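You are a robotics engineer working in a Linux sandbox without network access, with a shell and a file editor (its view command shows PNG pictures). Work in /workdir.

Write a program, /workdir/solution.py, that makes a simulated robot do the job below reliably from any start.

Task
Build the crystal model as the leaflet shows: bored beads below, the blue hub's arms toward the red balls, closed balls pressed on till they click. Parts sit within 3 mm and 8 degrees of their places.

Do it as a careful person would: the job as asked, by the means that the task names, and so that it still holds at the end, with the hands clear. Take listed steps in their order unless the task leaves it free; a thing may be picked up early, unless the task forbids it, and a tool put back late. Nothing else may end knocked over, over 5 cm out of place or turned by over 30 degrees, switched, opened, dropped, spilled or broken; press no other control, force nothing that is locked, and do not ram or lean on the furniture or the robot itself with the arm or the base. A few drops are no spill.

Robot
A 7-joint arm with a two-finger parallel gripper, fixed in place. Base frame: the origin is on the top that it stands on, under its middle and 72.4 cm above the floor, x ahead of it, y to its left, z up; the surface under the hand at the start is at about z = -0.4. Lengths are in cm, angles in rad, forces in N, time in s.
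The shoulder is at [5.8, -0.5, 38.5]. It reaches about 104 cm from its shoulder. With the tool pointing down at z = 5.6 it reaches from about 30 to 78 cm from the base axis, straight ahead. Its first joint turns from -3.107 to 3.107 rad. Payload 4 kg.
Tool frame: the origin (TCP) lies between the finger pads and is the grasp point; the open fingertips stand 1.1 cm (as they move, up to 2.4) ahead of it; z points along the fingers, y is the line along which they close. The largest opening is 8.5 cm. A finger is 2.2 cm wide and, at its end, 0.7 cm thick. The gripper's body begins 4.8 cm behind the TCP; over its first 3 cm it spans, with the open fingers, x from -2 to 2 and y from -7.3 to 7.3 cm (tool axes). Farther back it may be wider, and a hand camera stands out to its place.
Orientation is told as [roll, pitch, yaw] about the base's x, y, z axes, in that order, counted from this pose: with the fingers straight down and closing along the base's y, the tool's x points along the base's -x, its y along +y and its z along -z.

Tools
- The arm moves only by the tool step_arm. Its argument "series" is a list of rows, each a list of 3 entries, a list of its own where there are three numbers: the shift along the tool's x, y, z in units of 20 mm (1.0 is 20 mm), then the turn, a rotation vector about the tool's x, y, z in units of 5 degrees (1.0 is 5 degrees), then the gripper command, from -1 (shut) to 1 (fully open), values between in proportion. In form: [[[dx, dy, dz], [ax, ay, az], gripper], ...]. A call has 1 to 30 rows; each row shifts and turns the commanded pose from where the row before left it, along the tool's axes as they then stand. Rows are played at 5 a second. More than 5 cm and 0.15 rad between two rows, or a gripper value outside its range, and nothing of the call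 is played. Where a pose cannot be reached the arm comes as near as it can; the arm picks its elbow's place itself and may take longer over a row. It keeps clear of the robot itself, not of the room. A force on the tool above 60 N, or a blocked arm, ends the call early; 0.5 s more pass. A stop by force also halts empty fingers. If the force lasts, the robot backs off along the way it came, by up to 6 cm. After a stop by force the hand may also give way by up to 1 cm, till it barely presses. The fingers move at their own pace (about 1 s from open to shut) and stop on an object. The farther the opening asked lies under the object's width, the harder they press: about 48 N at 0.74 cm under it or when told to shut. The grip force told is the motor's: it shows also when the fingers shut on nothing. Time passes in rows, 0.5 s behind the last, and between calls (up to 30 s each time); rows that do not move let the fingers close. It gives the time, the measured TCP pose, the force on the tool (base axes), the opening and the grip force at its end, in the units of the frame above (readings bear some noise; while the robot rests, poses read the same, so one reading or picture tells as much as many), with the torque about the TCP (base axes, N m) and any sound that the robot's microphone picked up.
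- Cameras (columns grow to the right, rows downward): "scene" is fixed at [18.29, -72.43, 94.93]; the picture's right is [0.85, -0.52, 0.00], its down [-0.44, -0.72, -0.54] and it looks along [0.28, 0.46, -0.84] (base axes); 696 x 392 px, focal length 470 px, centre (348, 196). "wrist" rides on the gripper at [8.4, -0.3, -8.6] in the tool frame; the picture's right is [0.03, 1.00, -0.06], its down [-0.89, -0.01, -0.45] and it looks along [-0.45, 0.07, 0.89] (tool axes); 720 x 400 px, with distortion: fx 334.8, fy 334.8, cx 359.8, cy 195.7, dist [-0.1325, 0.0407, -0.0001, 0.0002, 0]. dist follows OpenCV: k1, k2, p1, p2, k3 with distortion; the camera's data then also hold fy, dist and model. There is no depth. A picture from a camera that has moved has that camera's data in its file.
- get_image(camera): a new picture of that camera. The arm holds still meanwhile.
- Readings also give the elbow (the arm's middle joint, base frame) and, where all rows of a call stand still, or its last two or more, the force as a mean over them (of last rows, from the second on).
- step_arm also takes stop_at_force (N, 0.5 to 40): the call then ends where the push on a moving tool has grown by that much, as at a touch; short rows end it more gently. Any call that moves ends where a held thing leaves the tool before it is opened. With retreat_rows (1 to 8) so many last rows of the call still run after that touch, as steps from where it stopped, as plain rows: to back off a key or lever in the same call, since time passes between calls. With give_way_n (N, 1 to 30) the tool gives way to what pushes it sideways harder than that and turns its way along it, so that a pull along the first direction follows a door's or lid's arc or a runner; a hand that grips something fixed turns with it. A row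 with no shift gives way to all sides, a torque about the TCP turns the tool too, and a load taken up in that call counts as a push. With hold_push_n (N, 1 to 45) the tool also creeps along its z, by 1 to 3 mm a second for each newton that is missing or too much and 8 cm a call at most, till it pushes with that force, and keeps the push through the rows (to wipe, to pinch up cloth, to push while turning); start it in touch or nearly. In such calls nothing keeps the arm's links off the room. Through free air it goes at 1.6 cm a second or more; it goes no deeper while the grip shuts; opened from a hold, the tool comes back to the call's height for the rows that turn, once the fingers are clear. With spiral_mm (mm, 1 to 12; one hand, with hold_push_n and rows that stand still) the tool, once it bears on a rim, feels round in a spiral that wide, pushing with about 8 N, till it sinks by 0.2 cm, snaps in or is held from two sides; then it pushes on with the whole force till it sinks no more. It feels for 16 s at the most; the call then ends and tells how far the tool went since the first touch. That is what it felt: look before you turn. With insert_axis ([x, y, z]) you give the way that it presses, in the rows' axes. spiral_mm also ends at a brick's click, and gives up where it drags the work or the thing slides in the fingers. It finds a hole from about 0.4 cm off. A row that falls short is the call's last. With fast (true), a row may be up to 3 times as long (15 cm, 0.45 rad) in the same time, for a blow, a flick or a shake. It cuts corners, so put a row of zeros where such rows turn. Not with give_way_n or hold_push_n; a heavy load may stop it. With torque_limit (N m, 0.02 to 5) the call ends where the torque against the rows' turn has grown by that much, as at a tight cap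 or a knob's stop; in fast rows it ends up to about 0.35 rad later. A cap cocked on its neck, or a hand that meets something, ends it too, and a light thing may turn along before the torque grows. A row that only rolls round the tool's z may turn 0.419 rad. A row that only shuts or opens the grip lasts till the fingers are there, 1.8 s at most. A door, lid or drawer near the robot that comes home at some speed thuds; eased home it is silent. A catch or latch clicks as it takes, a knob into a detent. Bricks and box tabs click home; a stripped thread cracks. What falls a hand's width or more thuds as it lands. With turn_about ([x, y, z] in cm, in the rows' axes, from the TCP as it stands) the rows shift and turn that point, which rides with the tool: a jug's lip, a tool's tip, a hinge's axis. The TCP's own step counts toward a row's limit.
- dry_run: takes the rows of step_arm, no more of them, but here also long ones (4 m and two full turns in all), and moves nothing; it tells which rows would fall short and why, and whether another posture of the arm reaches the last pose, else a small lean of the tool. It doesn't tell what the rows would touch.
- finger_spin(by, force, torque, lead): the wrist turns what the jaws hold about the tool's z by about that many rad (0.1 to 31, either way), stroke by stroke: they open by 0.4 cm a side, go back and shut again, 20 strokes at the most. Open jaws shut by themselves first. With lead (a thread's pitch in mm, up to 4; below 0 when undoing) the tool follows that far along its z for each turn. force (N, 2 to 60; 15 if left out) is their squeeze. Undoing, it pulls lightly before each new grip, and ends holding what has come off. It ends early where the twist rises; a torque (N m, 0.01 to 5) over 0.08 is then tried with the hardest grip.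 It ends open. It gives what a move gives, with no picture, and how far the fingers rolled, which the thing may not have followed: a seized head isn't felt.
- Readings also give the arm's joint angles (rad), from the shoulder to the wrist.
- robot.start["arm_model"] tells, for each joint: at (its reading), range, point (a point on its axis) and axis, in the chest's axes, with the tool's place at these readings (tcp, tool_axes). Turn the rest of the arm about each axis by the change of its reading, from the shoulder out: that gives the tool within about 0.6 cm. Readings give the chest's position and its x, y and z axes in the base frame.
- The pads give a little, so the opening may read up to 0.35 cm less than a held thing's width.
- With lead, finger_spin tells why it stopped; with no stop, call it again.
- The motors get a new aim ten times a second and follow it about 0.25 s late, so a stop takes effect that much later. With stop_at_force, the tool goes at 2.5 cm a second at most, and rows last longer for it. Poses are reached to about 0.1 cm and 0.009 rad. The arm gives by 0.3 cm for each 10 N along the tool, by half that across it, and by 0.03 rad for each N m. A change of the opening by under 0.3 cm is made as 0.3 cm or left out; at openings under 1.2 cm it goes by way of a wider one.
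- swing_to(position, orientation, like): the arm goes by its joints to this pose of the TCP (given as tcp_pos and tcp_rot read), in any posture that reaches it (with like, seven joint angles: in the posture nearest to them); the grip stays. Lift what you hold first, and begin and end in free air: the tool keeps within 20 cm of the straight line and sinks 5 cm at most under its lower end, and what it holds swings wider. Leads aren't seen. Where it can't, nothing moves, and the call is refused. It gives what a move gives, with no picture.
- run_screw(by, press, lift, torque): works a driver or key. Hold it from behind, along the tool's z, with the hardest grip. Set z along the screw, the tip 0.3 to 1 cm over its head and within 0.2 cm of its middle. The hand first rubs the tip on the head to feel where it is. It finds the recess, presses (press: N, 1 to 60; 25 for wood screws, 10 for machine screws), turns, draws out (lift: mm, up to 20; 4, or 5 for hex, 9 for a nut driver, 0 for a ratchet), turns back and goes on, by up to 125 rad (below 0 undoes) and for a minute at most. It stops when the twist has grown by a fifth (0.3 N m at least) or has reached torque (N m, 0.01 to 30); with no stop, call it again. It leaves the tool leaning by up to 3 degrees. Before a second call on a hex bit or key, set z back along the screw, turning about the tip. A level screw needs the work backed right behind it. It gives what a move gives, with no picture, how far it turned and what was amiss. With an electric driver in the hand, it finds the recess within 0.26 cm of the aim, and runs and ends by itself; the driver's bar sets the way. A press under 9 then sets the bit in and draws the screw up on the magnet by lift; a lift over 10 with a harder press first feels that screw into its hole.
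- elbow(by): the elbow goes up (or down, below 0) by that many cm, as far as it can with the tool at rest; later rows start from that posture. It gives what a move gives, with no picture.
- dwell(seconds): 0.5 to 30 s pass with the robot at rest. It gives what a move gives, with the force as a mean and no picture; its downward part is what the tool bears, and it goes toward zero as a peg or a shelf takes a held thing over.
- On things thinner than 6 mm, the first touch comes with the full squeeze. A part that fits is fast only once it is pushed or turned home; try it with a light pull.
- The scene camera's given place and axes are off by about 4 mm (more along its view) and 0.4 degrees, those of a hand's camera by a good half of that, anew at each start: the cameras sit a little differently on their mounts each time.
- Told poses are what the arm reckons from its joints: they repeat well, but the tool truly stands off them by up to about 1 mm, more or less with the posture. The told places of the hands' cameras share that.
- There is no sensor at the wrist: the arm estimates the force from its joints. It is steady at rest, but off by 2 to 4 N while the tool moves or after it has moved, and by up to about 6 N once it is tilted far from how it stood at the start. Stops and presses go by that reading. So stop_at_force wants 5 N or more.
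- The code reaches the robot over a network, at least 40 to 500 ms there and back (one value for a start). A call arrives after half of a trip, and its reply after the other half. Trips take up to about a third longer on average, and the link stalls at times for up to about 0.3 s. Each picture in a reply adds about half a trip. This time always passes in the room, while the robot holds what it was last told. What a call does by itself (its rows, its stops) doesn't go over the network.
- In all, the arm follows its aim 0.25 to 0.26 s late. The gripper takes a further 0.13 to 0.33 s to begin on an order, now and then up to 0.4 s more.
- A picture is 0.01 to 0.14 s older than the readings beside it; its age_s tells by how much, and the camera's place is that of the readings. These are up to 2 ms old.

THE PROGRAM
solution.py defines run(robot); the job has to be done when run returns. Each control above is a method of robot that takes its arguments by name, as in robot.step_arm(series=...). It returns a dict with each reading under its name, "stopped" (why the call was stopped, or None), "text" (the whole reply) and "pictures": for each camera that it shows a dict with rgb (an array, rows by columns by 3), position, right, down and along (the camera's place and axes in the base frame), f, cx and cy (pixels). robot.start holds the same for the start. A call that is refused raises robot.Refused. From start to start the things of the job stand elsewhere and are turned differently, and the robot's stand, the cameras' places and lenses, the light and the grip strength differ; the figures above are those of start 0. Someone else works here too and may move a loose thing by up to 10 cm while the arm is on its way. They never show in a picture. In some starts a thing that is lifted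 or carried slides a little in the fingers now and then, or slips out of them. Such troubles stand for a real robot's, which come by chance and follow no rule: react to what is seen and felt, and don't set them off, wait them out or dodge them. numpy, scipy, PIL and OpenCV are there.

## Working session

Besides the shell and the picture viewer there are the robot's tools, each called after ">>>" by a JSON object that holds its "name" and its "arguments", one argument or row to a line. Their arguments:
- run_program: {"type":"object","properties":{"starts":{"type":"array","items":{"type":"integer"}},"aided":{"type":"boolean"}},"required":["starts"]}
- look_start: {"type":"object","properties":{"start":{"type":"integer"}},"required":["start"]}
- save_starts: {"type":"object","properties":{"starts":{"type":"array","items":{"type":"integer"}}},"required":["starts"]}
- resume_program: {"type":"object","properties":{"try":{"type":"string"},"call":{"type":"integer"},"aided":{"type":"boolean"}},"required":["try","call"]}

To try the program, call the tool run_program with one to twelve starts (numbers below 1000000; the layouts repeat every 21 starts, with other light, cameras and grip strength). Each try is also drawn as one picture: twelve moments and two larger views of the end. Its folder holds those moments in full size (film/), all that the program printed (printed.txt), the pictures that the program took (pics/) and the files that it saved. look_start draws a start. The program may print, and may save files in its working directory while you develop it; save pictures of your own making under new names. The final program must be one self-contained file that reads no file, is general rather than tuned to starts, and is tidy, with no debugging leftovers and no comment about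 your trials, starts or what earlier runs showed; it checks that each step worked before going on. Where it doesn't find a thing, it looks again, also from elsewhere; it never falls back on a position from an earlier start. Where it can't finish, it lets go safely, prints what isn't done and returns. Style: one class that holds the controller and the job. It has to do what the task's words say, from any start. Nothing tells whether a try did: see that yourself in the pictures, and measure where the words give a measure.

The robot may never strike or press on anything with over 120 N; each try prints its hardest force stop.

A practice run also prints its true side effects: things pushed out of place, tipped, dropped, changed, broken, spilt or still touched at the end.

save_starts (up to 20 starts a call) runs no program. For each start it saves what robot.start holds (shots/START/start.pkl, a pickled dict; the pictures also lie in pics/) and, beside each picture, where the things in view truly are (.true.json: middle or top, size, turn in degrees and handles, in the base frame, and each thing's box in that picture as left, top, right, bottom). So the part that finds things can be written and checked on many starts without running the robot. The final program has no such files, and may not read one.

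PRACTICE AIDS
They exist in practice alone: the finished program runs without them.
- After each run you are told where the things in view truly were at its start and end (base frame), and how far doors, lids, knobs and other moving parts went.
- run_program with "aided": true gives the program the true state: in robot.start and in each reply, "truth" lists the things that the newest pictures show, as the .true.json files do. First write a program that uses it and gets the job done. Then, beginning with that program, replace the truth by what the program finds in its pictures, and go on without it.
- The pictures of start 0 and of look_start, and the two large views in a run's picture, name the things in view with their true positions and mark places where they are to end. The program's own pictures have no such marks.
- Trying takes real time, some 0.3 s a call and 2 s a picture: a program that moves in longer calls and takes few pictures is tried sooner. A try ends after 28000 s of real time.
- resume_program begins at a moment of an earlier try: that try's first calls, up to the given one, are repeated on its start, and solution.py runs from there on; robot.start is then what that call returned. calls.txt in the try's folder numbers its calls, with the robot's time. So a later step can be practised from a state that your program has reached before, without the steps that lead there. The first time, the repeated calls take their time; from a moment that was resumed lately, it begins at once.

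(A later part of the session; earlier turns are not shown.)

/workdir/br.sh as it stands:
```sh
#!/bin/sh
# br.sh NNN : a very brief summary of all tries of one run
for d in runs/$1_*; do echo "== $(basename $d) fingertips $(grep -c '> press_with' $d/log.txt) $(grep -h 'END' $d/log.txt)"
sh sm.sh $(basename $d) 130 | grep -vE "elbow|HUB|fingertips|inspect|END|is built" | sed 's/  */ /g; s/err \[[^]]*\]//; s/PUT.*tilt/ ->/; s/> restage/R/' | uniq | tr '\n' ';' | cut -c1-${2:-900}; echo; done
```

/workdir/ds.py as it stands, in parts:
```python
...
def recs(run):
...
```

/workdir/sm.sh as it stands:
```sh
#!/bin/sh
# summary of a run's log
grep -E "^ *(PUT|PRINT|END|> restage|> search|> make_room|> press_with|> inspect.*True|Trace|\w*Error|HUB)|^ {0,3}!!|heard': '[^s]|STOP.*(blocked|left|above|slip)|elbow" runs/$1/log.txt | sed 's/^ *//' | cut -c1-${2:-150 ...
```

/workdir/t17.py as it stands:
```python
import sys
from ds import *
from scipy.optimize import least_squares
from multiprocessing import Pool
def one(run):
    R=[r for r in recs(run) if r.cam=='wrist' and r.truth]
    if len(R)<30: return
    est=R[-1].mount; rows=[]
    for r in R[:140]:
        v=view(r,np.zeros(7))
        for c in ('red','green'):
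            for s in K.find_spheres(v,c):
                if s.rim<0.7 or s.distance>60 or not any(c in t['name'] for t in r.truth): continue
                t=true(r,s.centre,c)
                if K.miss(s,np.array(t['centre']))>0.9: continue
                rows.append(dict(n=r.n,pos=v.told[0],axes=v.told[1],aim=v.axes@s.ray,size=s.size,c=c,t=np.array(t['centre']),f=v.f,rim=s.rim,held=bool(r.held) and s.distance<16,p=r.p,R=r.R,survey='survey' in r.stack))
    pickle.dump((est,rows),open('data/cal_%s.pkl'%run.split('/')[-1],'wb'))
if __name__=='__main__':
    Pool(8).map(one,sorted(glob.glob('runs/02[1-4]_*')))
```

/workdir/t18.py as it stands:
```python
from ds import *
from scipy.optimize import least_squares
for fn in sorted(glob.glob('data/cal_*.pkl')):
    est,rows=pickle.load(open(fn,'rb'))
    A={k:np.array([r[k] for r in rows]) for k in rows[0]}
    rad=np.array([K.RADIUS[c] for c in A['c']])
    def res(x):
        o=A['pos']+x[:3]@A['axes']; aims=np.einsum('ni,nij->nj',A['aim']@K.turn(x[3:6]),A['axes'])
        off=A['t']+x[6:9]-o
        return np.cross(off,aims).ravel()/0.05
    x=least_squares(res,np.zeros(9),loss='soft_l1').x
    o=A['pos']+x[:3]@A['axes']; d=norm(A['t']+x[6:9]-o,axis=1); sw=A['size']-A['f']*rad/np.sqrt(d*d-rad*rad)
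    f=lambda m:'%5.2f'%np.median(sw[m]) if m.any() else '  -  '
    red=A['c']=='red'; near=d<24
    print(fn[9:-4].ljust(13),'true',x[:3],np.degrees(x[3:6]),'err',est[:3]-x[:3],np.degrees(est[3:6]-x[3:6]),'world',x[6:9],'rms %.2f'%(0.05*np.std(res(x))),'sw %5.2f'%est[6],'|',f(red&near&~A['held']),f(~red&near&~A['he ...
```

>>> {"name": "run_program", "arguments": {
  "starts": [220,300,301,302,303,305,306,307],
  "aided": true
}}

```text
start 220: the program ran to its end; ended at 626 s after 557 calls; force stops 0; side effects: none; picture: runs/026_start220/film.png
truly, at the start (base frame, cm): crystal model base middle [42.6, -36.3, 6.4], turned 158.0 degrees; green bead middle [1.4, -34.5, 0.8], turned 177.0 degrees; green bead middle [9.8, -39.4, 0.8], turned -13.0 degrees; green bead middle [35.7, -18.4, 0.8], turned 35.0 degrees; green bead middle [60.5, -48.3, 0.8], turned 108.0 degrees; red bead middle [20.8, -38.4, 0.6], turned -143.0 degrees; blue hub middle [77.2, -46.5, 4.0], turned 77.0 degrees; green ball middle [22.3, -21.4, 2.1], turned 83.0 degrees; green ball middle [22.9, -15.8, 0.9], turned -124.0 degrees; green ball middle [58.4, -42.0, 2.1], turned 177.0 degrees; green ball middle [58.7, -33.0, 2.1], turned -69.0 degrees; red ball middle [-0.3, -27.5, 0.6], turned 118.0 degrees; red ball middle [13.5, -31.8, 1.8], turned -101.0 degrees; red ball middle [84.9, -44.8, 0.6], turned 116.0 degrees; red ball middle [72.3, -49.8, 0.6], turned -122.0 degrees; red ball middle [69.1, -27.6, 0.6], turned -49.0 degrees
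truly, at the end (base frame, cm): crystal model base middle [42.5, -36.3, 6.4], turned 158.0 degrees; green bead middle [49.0, -33.5, 3.6], turned -102.0 degrees; green bead middle [45.3, -42.8, 3.6], turned 17.0 degrees; green bead middle [39.8, -29.8, 3.6], turned 17.0 degrees; green bead middle [36.0, -39.0, 3.6], turned 98.0 degrees; red bead middle [42.6, -36.4, 3.6], turned -92.0 degrees; blue hub middle [42.5, -36.3, 8.6], turned 157.0 degrees; green ball middle [45.3, -42.8, 13.7], turned 96.0 degrees; green ball middle [49.0, -33.5, 13.7], turned -116.0 degrees; green ball middle [36.0, -39.1, 13.7], turned 171.0 degrees; green ball middle [39.8, -29.8, 13.7], turned -84.0 degrees; red ball middle [40.7, -40.9, 8.7], turned 141.0 degrees; red ball middle [37.9, -34.4, 8.7], turned 23.0 degrees; red ball middle [47.2, -38.2, 8.7], turned -24.0 degrees; red ball middle [42.5, -36.3, 13.7], turned -115.0 degrees; red ball middle [44.4, -31.7, 8.7], turned -101.0 degrees
The model is built.

start 300: the program ran to its end; ended at 914 s after 688 calls; force stops 0; side effects: none; picture: runs/026_start300/film.png
truly, at the start (base frame, cm): crystal model base middle [48.7, -14.3, 6.3], turned -173.0 degrees; green bead middle [5.6, -28.0, 0.7], turned -123.0 degrees; green bead middle [24.3, -9.4, 0.7], turned 165.0 degrees; green bead middle [30.3, -32.0, 0.7], turned -63.0 degrees; green bead middle [61.7, -28.3, 0.7], turned 162.0 degrees; red bead middle [35.6, -23.9, 0.4], turned -125.0 degrees; blue hub middle [79.4, -5.1, 2.7], turned -140.0 degrees; green ball middle [72.2, -11.0, 1.9], turned 95.0 degrees; green ball middle [23.1, -26.0, 1.9], turned -150.0 degrees; green ball middle [66.8, -4.1, 0.7], turned -161.0 degrees; green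 ball middle [68.7, -24.8, 0.7], turned -122.0 degrees; red ball middle [49.3, -28.8, 0.5], turned 131.0 degrees; red ball middle [11.6, -33.4, 0.5], turned -111.0 degrees; red ball middle [33.7, -7.0, 0.5], turned -100.0 degrees; red ball middle [24.8, -20.5, 1.7], turned 72.0 degrees; red ball middle [88.6, -13.3, 0.5], turned 154.0 degrees
truly, at the end (base frame, cm): crystal model base middle [48.7, -14.3, 6.3], turned -173.0 degrees; green bead middle [44.4, -19.8, 3.5], turned -59.0 degrees; green bead middle [43.1, -10.0, 3.5], turned -169.0 degrees; green bead middle [54.2, -18.6, 3.5], turned -6.0 degrees; green bead middle [52.9, -8.7, 3.5], turned -173.0 degrees; red bead middle [48.6, -14.3, 3.5], turned -101.0 degrees; blue hub middle [48.6, -14.3, 8.4], turned -172.0 degrees; green ball middle [44.3, -19.9, 13.5], turned 79.0 degrees; green ball middle [54.3, -18.6, 13.5], turned -117.0 degrees; green ball middle [53.0, -8.7, 13.5], turned -178.0 degrees; green ball middle [43.1, -10.0, 13.5], turned -116.0 degrees; red ball middle [53.6, -13.7, 8.6], turned 138.0 degrees; red ball middle [48.7, -14.3, 13.6], turned 130.0 degrees; red ball middle [48.0, -9.3, 8.6], turned -8.0 degrees; red ball middle [43.7, -14.9, 8.6], turned 142.0 degrees; red ball middle [49.3, -19.3, 8.6], turned -119.0 degrees
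The model is built.

start 301: the program ran to its end; ended at 766 s after 633 calls; force stops 0; side effects: none; picture: runs/026_start301/film.png
truly, at the start (base frame, cm): crystal model base middle [39.0, -6.8, 7.0], turned -71.0 degrees; green bead middle [16.9, -32.5, 1.4], turned 154.0 degrees; green bead middle [18.2, -2.6, 1.4], turned -88.0 degrees; green bead middle [27.3, -26.0, 1.4], turned 79.0 degrees; green bead middle [16.0, -13.9, 2.6], turned 63.0 degrees; red bead middle [4.0, -28.5, 1.1], turned 21.0 degrees; blue hub middle [61.9, 21.4, 4.6], turned -47.0 degrees; green ball middle [24.1, -11.1, 2.6], turned 93.0 degrees; green ball middle [62.1, 11.0, 2.6], turned -35.0 degrees; green ball middle [76.0, 6.7, 1.4], turned -111.0 degrees; green ball middle [47.3, 13.3, 1.4], turned 74.0 degrees; red ball middle [10.2, -29.5, 2.4], turned 126.0 degrees; red ball middle [17.5, -21.4, 2.4], turned 7.0 degrees; red ball middle [67.0, -1.5, 1.2], turned 33.0 degrees; red ball middle [52.3, 19.1, 1.2], turned -124.0 degrees; red ball middle [57.9, -1.6, 2.4], turned 18.0 degrees
truly, at the end (base frame, cm): 
The model is built.

start 302: the program ran to its end; ended at 1110 s after 749 calls; force stops 0; side effects: none; picture: runs/026_start302/film.png
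truly, at the start (base frame, cm): crystal model base middle [43.7, -7.2, 7.1], turned -127.0 degrees; green bead middle [17.4, -22.4, 2.6], turned -52.0 degrees; green bead middle [8.6, -30.1, 1.4], turned 154.0 degrees; green bead middle [32.2, -24.5, 1.4], turned -130.0 degrees; green bead middle [67.1, 28.9, 1.4], turned -41.0 degrees; red bead middle [24.4, -1.4, 1.2], turned -167.0 degrees; blue hub middle [67.2, 1.2, 3.4], turned 165.0 degrees; green ball middle [22.4, -30.0, 1.5], turned 93.0 degrees; green ball middle [79.6, 19.0, 1.4], turned 130.0 degrees; green ball middle [73.5, 8.0, 1.5], turned -74.0 degrees; red ball middle [23.7, -15.1, 2.5], turned -49.0 degrees; red ball middle [5.5, -31.0, 1.3], turned -130.0 degrees; red ball middle [55.7, 0.1, 2.5], turned 162.0 degrees; red ball middle [56.1, 20.9, 1.3], turned -118.0 degrees; red ball middle [51.4, 17.2, 1.3], turned 72.0 degrees; peg board middle [19.8, -18.0, 0.9], turned 37.0 degrees
truly, at the end (base frame, cm): crystal model base middle [43.5, -7.2, 7.1], turned -127.0 degrees; green bead middle [36.5, -8.2, 4.2], turned -9.0 degrees; green bead middle [50.6, -6.3, 4.2], turned 82.0 degrees; green bead middle [42.6, -0.2, 4.2], turned -96.0 degrees; green bead middle [44.5, -14.2, 4.2], turned -86.0 degrees; red bead middle [43.6, -7.2, 4.2], turned -155.0 degrees; blue hub middle [43.5, -7.2, 9.2], turned 142.0 degrees; green ball middle [44.5, -14.2, 14.3], turned -123.0 degrees; green ball middle [42.6, -0.2, 14.3], turned 155.0 degrees; green ball middle [50.5, -6.2, 14.3], turned 81.0 degrees; green ball middle [36.5, -8.1, 14.3], turned -95.0 degrees; red ball middle [39.6, -4.1, 9.3], turned -17.0 degrees; red ball middle [40.5, -11.1, 9.3], turned -11.0 degrees; red ball middle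 [46.6, -3.2, 9.3], turned 147.0 degrees; red ball middle [43.5, -7.2, 14.3], turned -149.0 degrees; red ball middle [47.5, -10.2, 9.3], turned 51.0 degrees
The model is built.

start 303: the program ran to its end; ended at 746 s after 583 calls; force stops 0; side effects: none; picture: runs/026_start303/film.png
truly, at the start (base frame, cm): crystal model base middle [49.2, -27.1, 6.4], turned -24.0 degrees; green bead middle [20.4, -33.6, 0.8], turned -136.0 degrees; green bead middle [27.3, -13.0, 0.8], turned 173.0 degrees; green bead middle [64.5, -24.6, 0.8], turned -14.0 degrees; green bead middle [87.2, -33.9, 0.8], turned -27.0 degrees; red bead middle [65.8, -34.3, 1.7], turned 64.0 degrees; blue hub middle [72.6, -51.4, 2.8], turned 11.0 degrees; green ball middle [5.1, -24.0, 0.8], turned 66.0 degrees; green ball middle [64.5, -40.2, 2.0], turned 164.0 degrees; green ball middle [53.4, -46.6, 0.8], turned 99.0 degrees; green ball middle [27.7, -21.4, 2.0], turned -15.0 degrees; red ball middle [31.7, -25.4, 1.8], turned 55.0 degrees; red ball middle [6.5, -32.0, 0.6], turned -29.0 degrees; red ball middle [58.6, -48.4, 0.6], turned 176.0 degrees; red ball middle [85.4, -47.5, 0.6], turned 176.0 degrees; red ball middle [48.1, -43.3, 0.6], turned 102.0 degrees
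truly, at the end (base frame, cm): crystal model base middle [49.2, -27.1, 6.4], turned -24.0 degrees; green bead middle [42.6, -29.7, 3.6], turned -132.0 degrees; green bead middle [46.6, -20.5, 3.6], turned 179.0 degrees; green bead middle [55.7, -24.6, 3.6], turned -180.0 degrees; green bead middle [51.7, -33.7, 3.6], turned -68.0 degrees; red bead middle [49.1, -27.2, 3.6], turned 52.0 degrees; blue hub middle [49.1, -27.1, 8.5], turned 65.0 degrees; green ball middle [55.8, -24.6, 13.7], turned 127.0 degrees; green ball middle [42.6, -29.7, 13.7], turned 161.0 degrees; green ball middle [46.6, -20.5, 13.7], turned 118.0 degrees; green ball middle [51.7, -33.7, 13.7], turned -6.0 degrees; red ball middle [44.6, -25.1, 8.7], turned -37.0 degrees; red ball middle [53.7, -29.2, 8.7], turned 14.0 degrees; red ball middle [47.1, -31.7, 8.7], turned 137.0 degrees; red ball middle [49.2, -27.1, 13.7], turned -80.0 degrees; red ball middle [51.2, -22.6, 8.7], turned 66.0 degrees
The model is built.

start 305: the program ran to its end; ended at 806 s after 596 calls; force stops 0; side effects: none; picture: runs/026_start305/film.png
truly, at the start (base frame, cm): crystal model base middle [44.6, -22.6, 7.1], turned 13.0 degrees; green bead middle [20.0, -40.0, 1.5], turned -58.0 degrees; green bead middle [3.0, -33.6, 1.5], turned -91.0 degrees; green bead middle [35.0, -27.5, 1.5], turned 81.0 degrees; green bead middle [86.6, -26.2, 1.5], turned -111.0 degrees; red bead middle [19.9, -14.5, 1.3], turned -164.0 degrees; blue hub middle [64.8, -36.7, 3.5], turned 134.0 degrees; green ball middle [18.6, -31.0, 2.8], turned 151.0 degrees; green ball middle [12.9, -37.9, 1.6], turned -63.0 degrees; green ball middle [66.2, -10.9, 1.6], turned -11.0 degrees; green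 ball middle [79.4, -9.8, 1.6], turned -76.0 degrees; red ball middle [37.0, -11.9, 1.3], turned 87.0 degrees; red ball middle [34.3, -34.2, 1.3], turned 11.0 degrees; red ball middle [75.5, -32.6, 1.3], turned 12.0 degrees; red ball middle [18.9, -24.9, 2.5], turned 40.0 degrees; red ball middle [65.3, -18.3, 2.5], turned 37.0 degrees
truly, at the end (base frame, cm): crystal model base middle [44.6, -22.6, 7.1], turned 13.0 degrees; green bead middle [48.3, -16.6, 4.3], turned 7.0 degrees; green bead middle [38.6, -18.8, 4.3], turned -29.0 degrees; green bead middle [50.6, -26.3, 4.3], turned -179.0 degrees; green bead middle [40.8, -28.6, 4.3], turned -5.0 degrees; red bead middle [44.6, -22.6, 4.3], turned -155.0 degrees; blue hub middle [44.6, -22.6, 9.3], turned 102.0 degrees; green ball middle [38.6, -18.8, 14.4], turned -172.0 degrees; green ball middle [40.9, -28.6, 14.4], turned -22.0 degrees; green ball middle [48.3, -16.6, 14.4], turned -13.0 degrees; green ball middle [50.6, -26.3, 14.4], turned -100.0 degrees; red ball middle [39.7, -23.7, 9.4], turned -29.0 degrees; red ball middle [49.4, -21.4, 9.4], turned 23.0 degrees; red ball middle [44.6, -22.6, 14.4], turned -179.0 degrees; red ball middle [45.7, -27.4, 9.4], turned 10.0 degrees; red ball middle [43.4, -17.7, 9.4], turned 5.0 degrees
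The model is built.

start 306: the program ran to its end; ended at 688 s after 563 calls; force stops 0; side effects: none; picture: runs/026_start306/film.png
truly, at the start (base frame, cm): crystal model base middle [38.5, 14.2, 6.9], turned -139.0 degrees; green bead middle [23.6, -5.8, 2.4], turned -101.0 degrees; green bead middle [39.5, -8.2, 1.2], turned -106.0 degrees; green bead middle [22.2, -24.3, 1.2], turned 80.0 degrees; green bead middle [54.6, 31.2, 1.2], turned -30.0 degrees; blue hub middle [61.1, 35.4, 3.3], turned -48.0 degrees; green ball middle [49.4, 20.1, 2.5], turned -132.0 degrees; green ball middle [29.7, -18.0, 1.3], turned 59.0 degrees; green ball middle [68.6, 14.0, 1.3], turned -84.0 degrees; green ball middle [30.9, -6.8, 2.5], turned 76.0 degrees; red ball middle [8.8, -22.6, 1.1], turned -156.0 degrees; red ball middle [32.6, 1.1, 1.1], turned 171.0 degrees; red ball middle [57.1, 27.5, 2.3], turned -109.0 degrees; red ball middle [18.0, -14.2, 2.3], turned 118.0 degrees; red ball middle [56.5, 4.7, 1.1], turned -149.0 degrees; peg board middle [61.8, 22.8, 0.7], turned -145.0 degrees
truly, at the end (base frame, cm): crystal model base middle [38.5, 14.2, 6.9], turned -139.0 degrees; green bead middle [38.1, 7.1, 4.1], turned -98.0 degrees; green bead middle [38.9, 21.2, 4.1], turned -56.0 degrees; green bead middle [45.6, 13.7, 4.1], turned 152.0 degrees; green bead middle [31.5, 14.6, 4.1], turned -13.0 degrees; red bead middle [38.5, 14.2, 4.1], turned -131.0 degrees; blue hub middle [38.5, 14.2, 9.0], turned -48.0 degrees; green ball middle [38.9, 21.3, 14.1], turned -123.0 degrees; green ball middle [45.6, 13.8, 14.1], turned 116.0 degrees; green ball middle [38.1, 7.2, 14.1], turned -87.0 degrees; green ball middle [31.4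, 14.7, 14.1], turned 120.0 degrees; red ball middle [34.8, 10.9, 9.1], turned -59.0 degrees; red ball middle [42.2, 17.5, 9.1], turned 180.0 degrees; red ball middle [35.2, 18.0, 9.1], turned -58.0 degrees; red ball middle [41.8, 10.5, 9.1], turned 126.0 degrees; red ball middle [38.5, 14.2, 14.1], turned 107.0 degrees
The model is built.

start 307: the program ran to its end; ended at 847 s after 688 calls; force stops 0; side effects: none; picture: runs/026_start307/film.png
truly, at the start (base frame, cm): crystal model base middle [52.8, -17.0, 7.0], turned -52.0 degrees; green bead middle [41.1, -0.4, 1.3], turned -90.0 degrees; green bead middle [15.4, -30.9, 1.3], turned 25.0 degrees; green bead middle [48.0, -4.3, 1.3], turned 114.0 degrees; green bead middle [67.9, -3.0, 2.5], turned 105.0 degrees; red bead middle [35.8, -3.6, 1.1], turned 90.0 degrees; blue hub middle [82.1, -2.1, 4.6], turned 62.0 degrees; green ball middle [30.6, -29.1, 1.4], turned -78.0 degrees; green ball middle [36.5, -24.2, 1.4], turned 133.0 degrees; green ball middle [77.9, 6.3, 2.6], turned 114.0 degrees; green ball middle [81.9, -16.7, 1.4], turned -116.0 degrees; red ball middle [10.0, -26.4, 1.2], turned 180.0 degrees; red ball middle [57.0, 2.7, 1.2], turned 33.0 degrees; red ball middle [73.6, -16.7, 1.2], turned 131.0 degrees; red ball middle [67.7, -17.4, 1.2], turned 178.0 degrees; red ball middle [66.6, 4.1, 2.4], turned 75.0 degrees
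truly, at the end (base frame, cm): crystal model base middle [52.7, -17.0, 7.0], turned -53.0 degrees; green bead middle [45.7, -16.0, 4.2], turned -121.0 degrees; green bead middle [59.7, -18.0, 4.2], turned 109.0 degrees; green bead middle [53.7, -9.9, 4.2], turned 80.0 degrees; green bead middle [51.8, -23.9, 4.2], turned 90.0 degrees; red bead middle [52.7, -17.0, 4.2], turned 73.0 degrees; blue hub middle [52.7, -16.9, 9.1], turned 36.0 degrees; green ball middle [53.7, -10.0, 14.2], turned -41.0 degrees; green ball middle [59.7, -17.9, 14.2], turned -94.0 degrees; green ball middle [51.8, -24.0, 14.2], turned 83.0 degrees; green ball middle [45.7, -16.0, 14.2], turned -130.0 degrees; red ball middle [55.7, -20.9, 9.2], turned 1.0 degrees; red ball middle [56.7, -13.9, 9.2], turned 40.0 degrees; red ball middle [49.7, -13.0, 9.2], turned 123.0 degrees; red ball middle [52.7, -17.0, 14.2], turned 119.0 degrees; red ball middle [48.7, -20.0, 9.2], turned -2.0 degrees
The model is built.
```

```bash
cd /workdir; sh br.sh 026 1100
```

```text
== 026_start220 fingertips 3  END built 15 cpu 31
R <blue [ 77.27 -46.52 4.07] n5 hole None d0 f1>; -> 0;R <red [ 72.24 -49.83 0.61] n6 hole None d0 f1>; -> 0;R <red [ 84.93 -44.78 0.55] n5 hole None d0 f1>; -> 0;

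== 026_start300 fingertips 3  END built 15 cpu 50
R <green [ 30.29 -31.99 0.68] n10 hole 50 d0 f1>; -> 0;R <red [ 88.59 -13.4 0.45] n9 hole None d0 f1>; -> 0;#392 t553 11 [26.54, -27.76, 16.51] [0.003, 0.005, 1.932] F [1.2, -0.8, 1.5] g 0.0 21.6 q [-1.1 0.5 -0.2 2.2 0.3 0.5 -0.5] STO;!! a part slipped out of the fingers;R <red [ 24.96 -37.49 0.48] n2 hole 70 d0 f1>; -> 61;R <red [ 32.51 -30.27 0.46] n2 hole 115 d0 f2>; -> 0;

== 026_start301 fingertips 4  END built 15 cpu 43
R <green [18.14 -2.54 1.32] n4 hole 5 d0 f1>; -> 0;!! a part is not where it was;R <green [ 10.12 -37.45 0.76] n2 hole 52 d0 f1>;!! a part is not where it was;R <green [ 10.9 -37.2 1.32] n4 hole 67 d0 f2>;PUT <green [54.83 -7.68 1.19] n1 hole 4 d0 f2> ;!! a part is not where it was;> search blue;

== 026_start302 fingertips 3  END built 15 cpu 45
R <green [ 8.49 -30.1 1.47] n8 hole 62 d0 f1>; -> 90;R <green [79.69 18.86 1.44] n3 hole 30 d0 f1>; -> 180;!! a green bead does not go on its rod; -> 180;R <green [ 28.05 -24.66 1.44] n2 hole 87 d0 f2>; -> 0;!! a part is not where it was;R <green [42.59 10. 1.54] n3 hole 4 d0 f1>; -> 101;R <green [65.52 -0.14 1.44] n2 hole 74 d0 f2>; -> 0;

== 026_start303 fingertips 1  END built 15 cpu 38
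!! a part is not where it was;R <green [ 87.07 -33.78 0.72] n3 hole 2 d0 f1>; -> 0;R <green [ 73.82 -23.15 0.82] n3 hole 33 d0 f1>; -> 180;R <blue [ 72.54 -51.35 2.86] n6 hole None d0 f1>; -> 0;R <red [ 85.27 -47.41 0.62] n5 hole None d0 f1>; -> 0;

== 026_start305 fingertips 1  END built 15 cpu 37
R <green [ 86.67 -26.24 1.49] n4 hole 3 d0 f1>; -> 0;R <green [ 35.05 -27.51 1.51] n10 hole 104 d0 f1>; -> 72;R <green [ 27.51 -37.46 1.48] n2 hole 69 d0 f2>; -> 0;R <red [ 75.53 -32.61 1.31] n7 hole None d0 f1>; -> 0;

== 026_start306 fingertips 2  END built 15 cpu 39
R <red [17.83 5.46 1.1 ] n5 hole 4 d0 f1>; -> 0;R <red [ 18.01 -14.18 2.26] n10 hole None d0 f1>; -> 0;R <red [62.35 9.77 1.08] n7 hole 73 d0 f1>; -> 0;

== 026_start307 fingertips 1  END built 15 cpu 44
!! a red ball does not go on its rod; -> 71;R <red [45.06 0.01 1.17] n7 hole 103 d0 f2>; -> 0;!! a part is not where it was;R <green [ 42.04 -27.79 1.52] n5 hole 15 d0 f1>; -> 145;!! a part does not show well enough;R <green [ 73.52 -10.67 1.44] n4 hole 34 d0 f1>; -> 101;R <green [ 32.63 -27.51 1.4 ] n8 hole 78 d0 f2>; -> 0;
```

View /workdir/runs/026_start301/film.png

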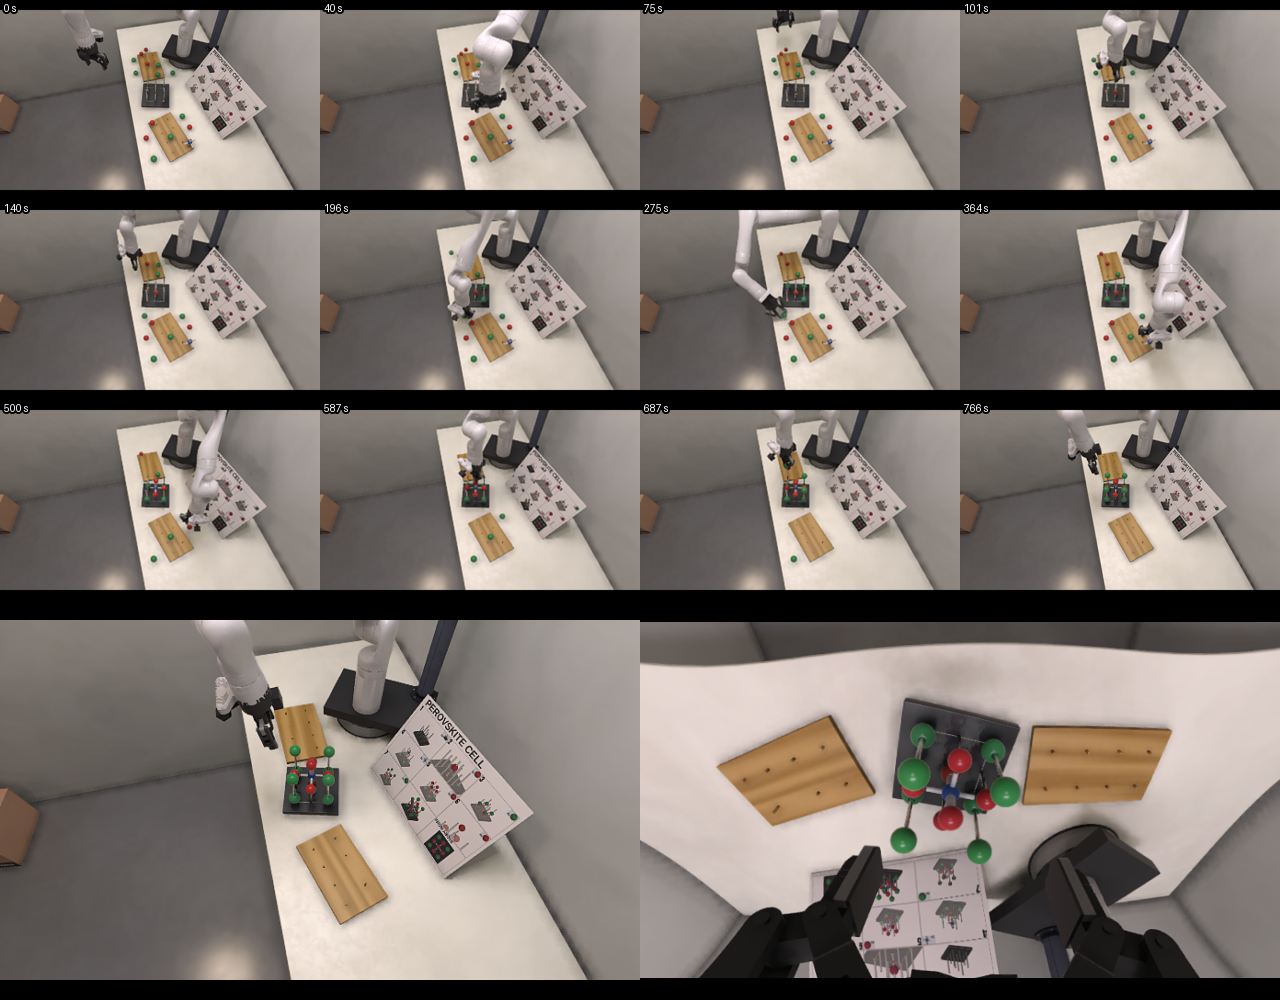

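```bash
cd /workdir; rm data/cal_*; sed -i 's/02\[1-4\]/02[5-6]/; s/R\[:140\]/R[:70]/' t17.py; python t17.py; python t18.py | sed 's/  */ /g; s/true.*err/err/; s/rms.*//'; python - <<'E'
from ds import *
for run in ('026_start301','024_start220'):
    R=recs('runs/'+run); print([(r.n,None if r.truth is None else len(r.truth)) for a,r in zip(R,R[1:]) if bool(a.truth)!=bool(r.truth)])
E
```

```text
025_start213 err [-0.03 -0.01 -0.06] [ 0.01 -0.04 0.03] world [-0.01 -0.05 -0.04] 
026_start220 err [-0.01 -0.01 -0.02] [ 0.03 -0.04 0.01] world [-0.02 0.01 -0.07] 
026_start300 err [0. 0.01 0.02] [ 0. 0.01 -0.05] world [-0.02 -0.04 -0.08] 
026_start301 err [-0.01 -0.06 0.05] [ 0.08 -0.03 0.03] world [-0.02 0.05 -0.03] 
026_start302 err [-0.05 -0.04 0.02] [ 0.08 -0.09 -0.15] world [-0.06 -0.05 -0. ] 
026_start303 err [-0.05 -0.01 -0.05] [ 0.06 -0.1 -0.05] world [-0.05 0.08 0.04] 
026_start305 err [ 0.01 -0.05 -0.03] [ 0.06 0.03 -0.04] world [ 0.01 0. -0.02] 
026_start306 err [ 0.01 -0.06 -0.08] [0.07 0.01 0.03] world [-0.03 0.06 -0.01] 
026_start307 err [-0.05 -0.07 0.03] [ 0.09 -0.08 -0.1 ] world [-0.04 -0.01 -0. ] 
[(206, 0), (226, 16), (291, 0), (307, 16), (435, 0), (464, 16), (610, 0)]
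[(64, 0), (124, 16)]
```

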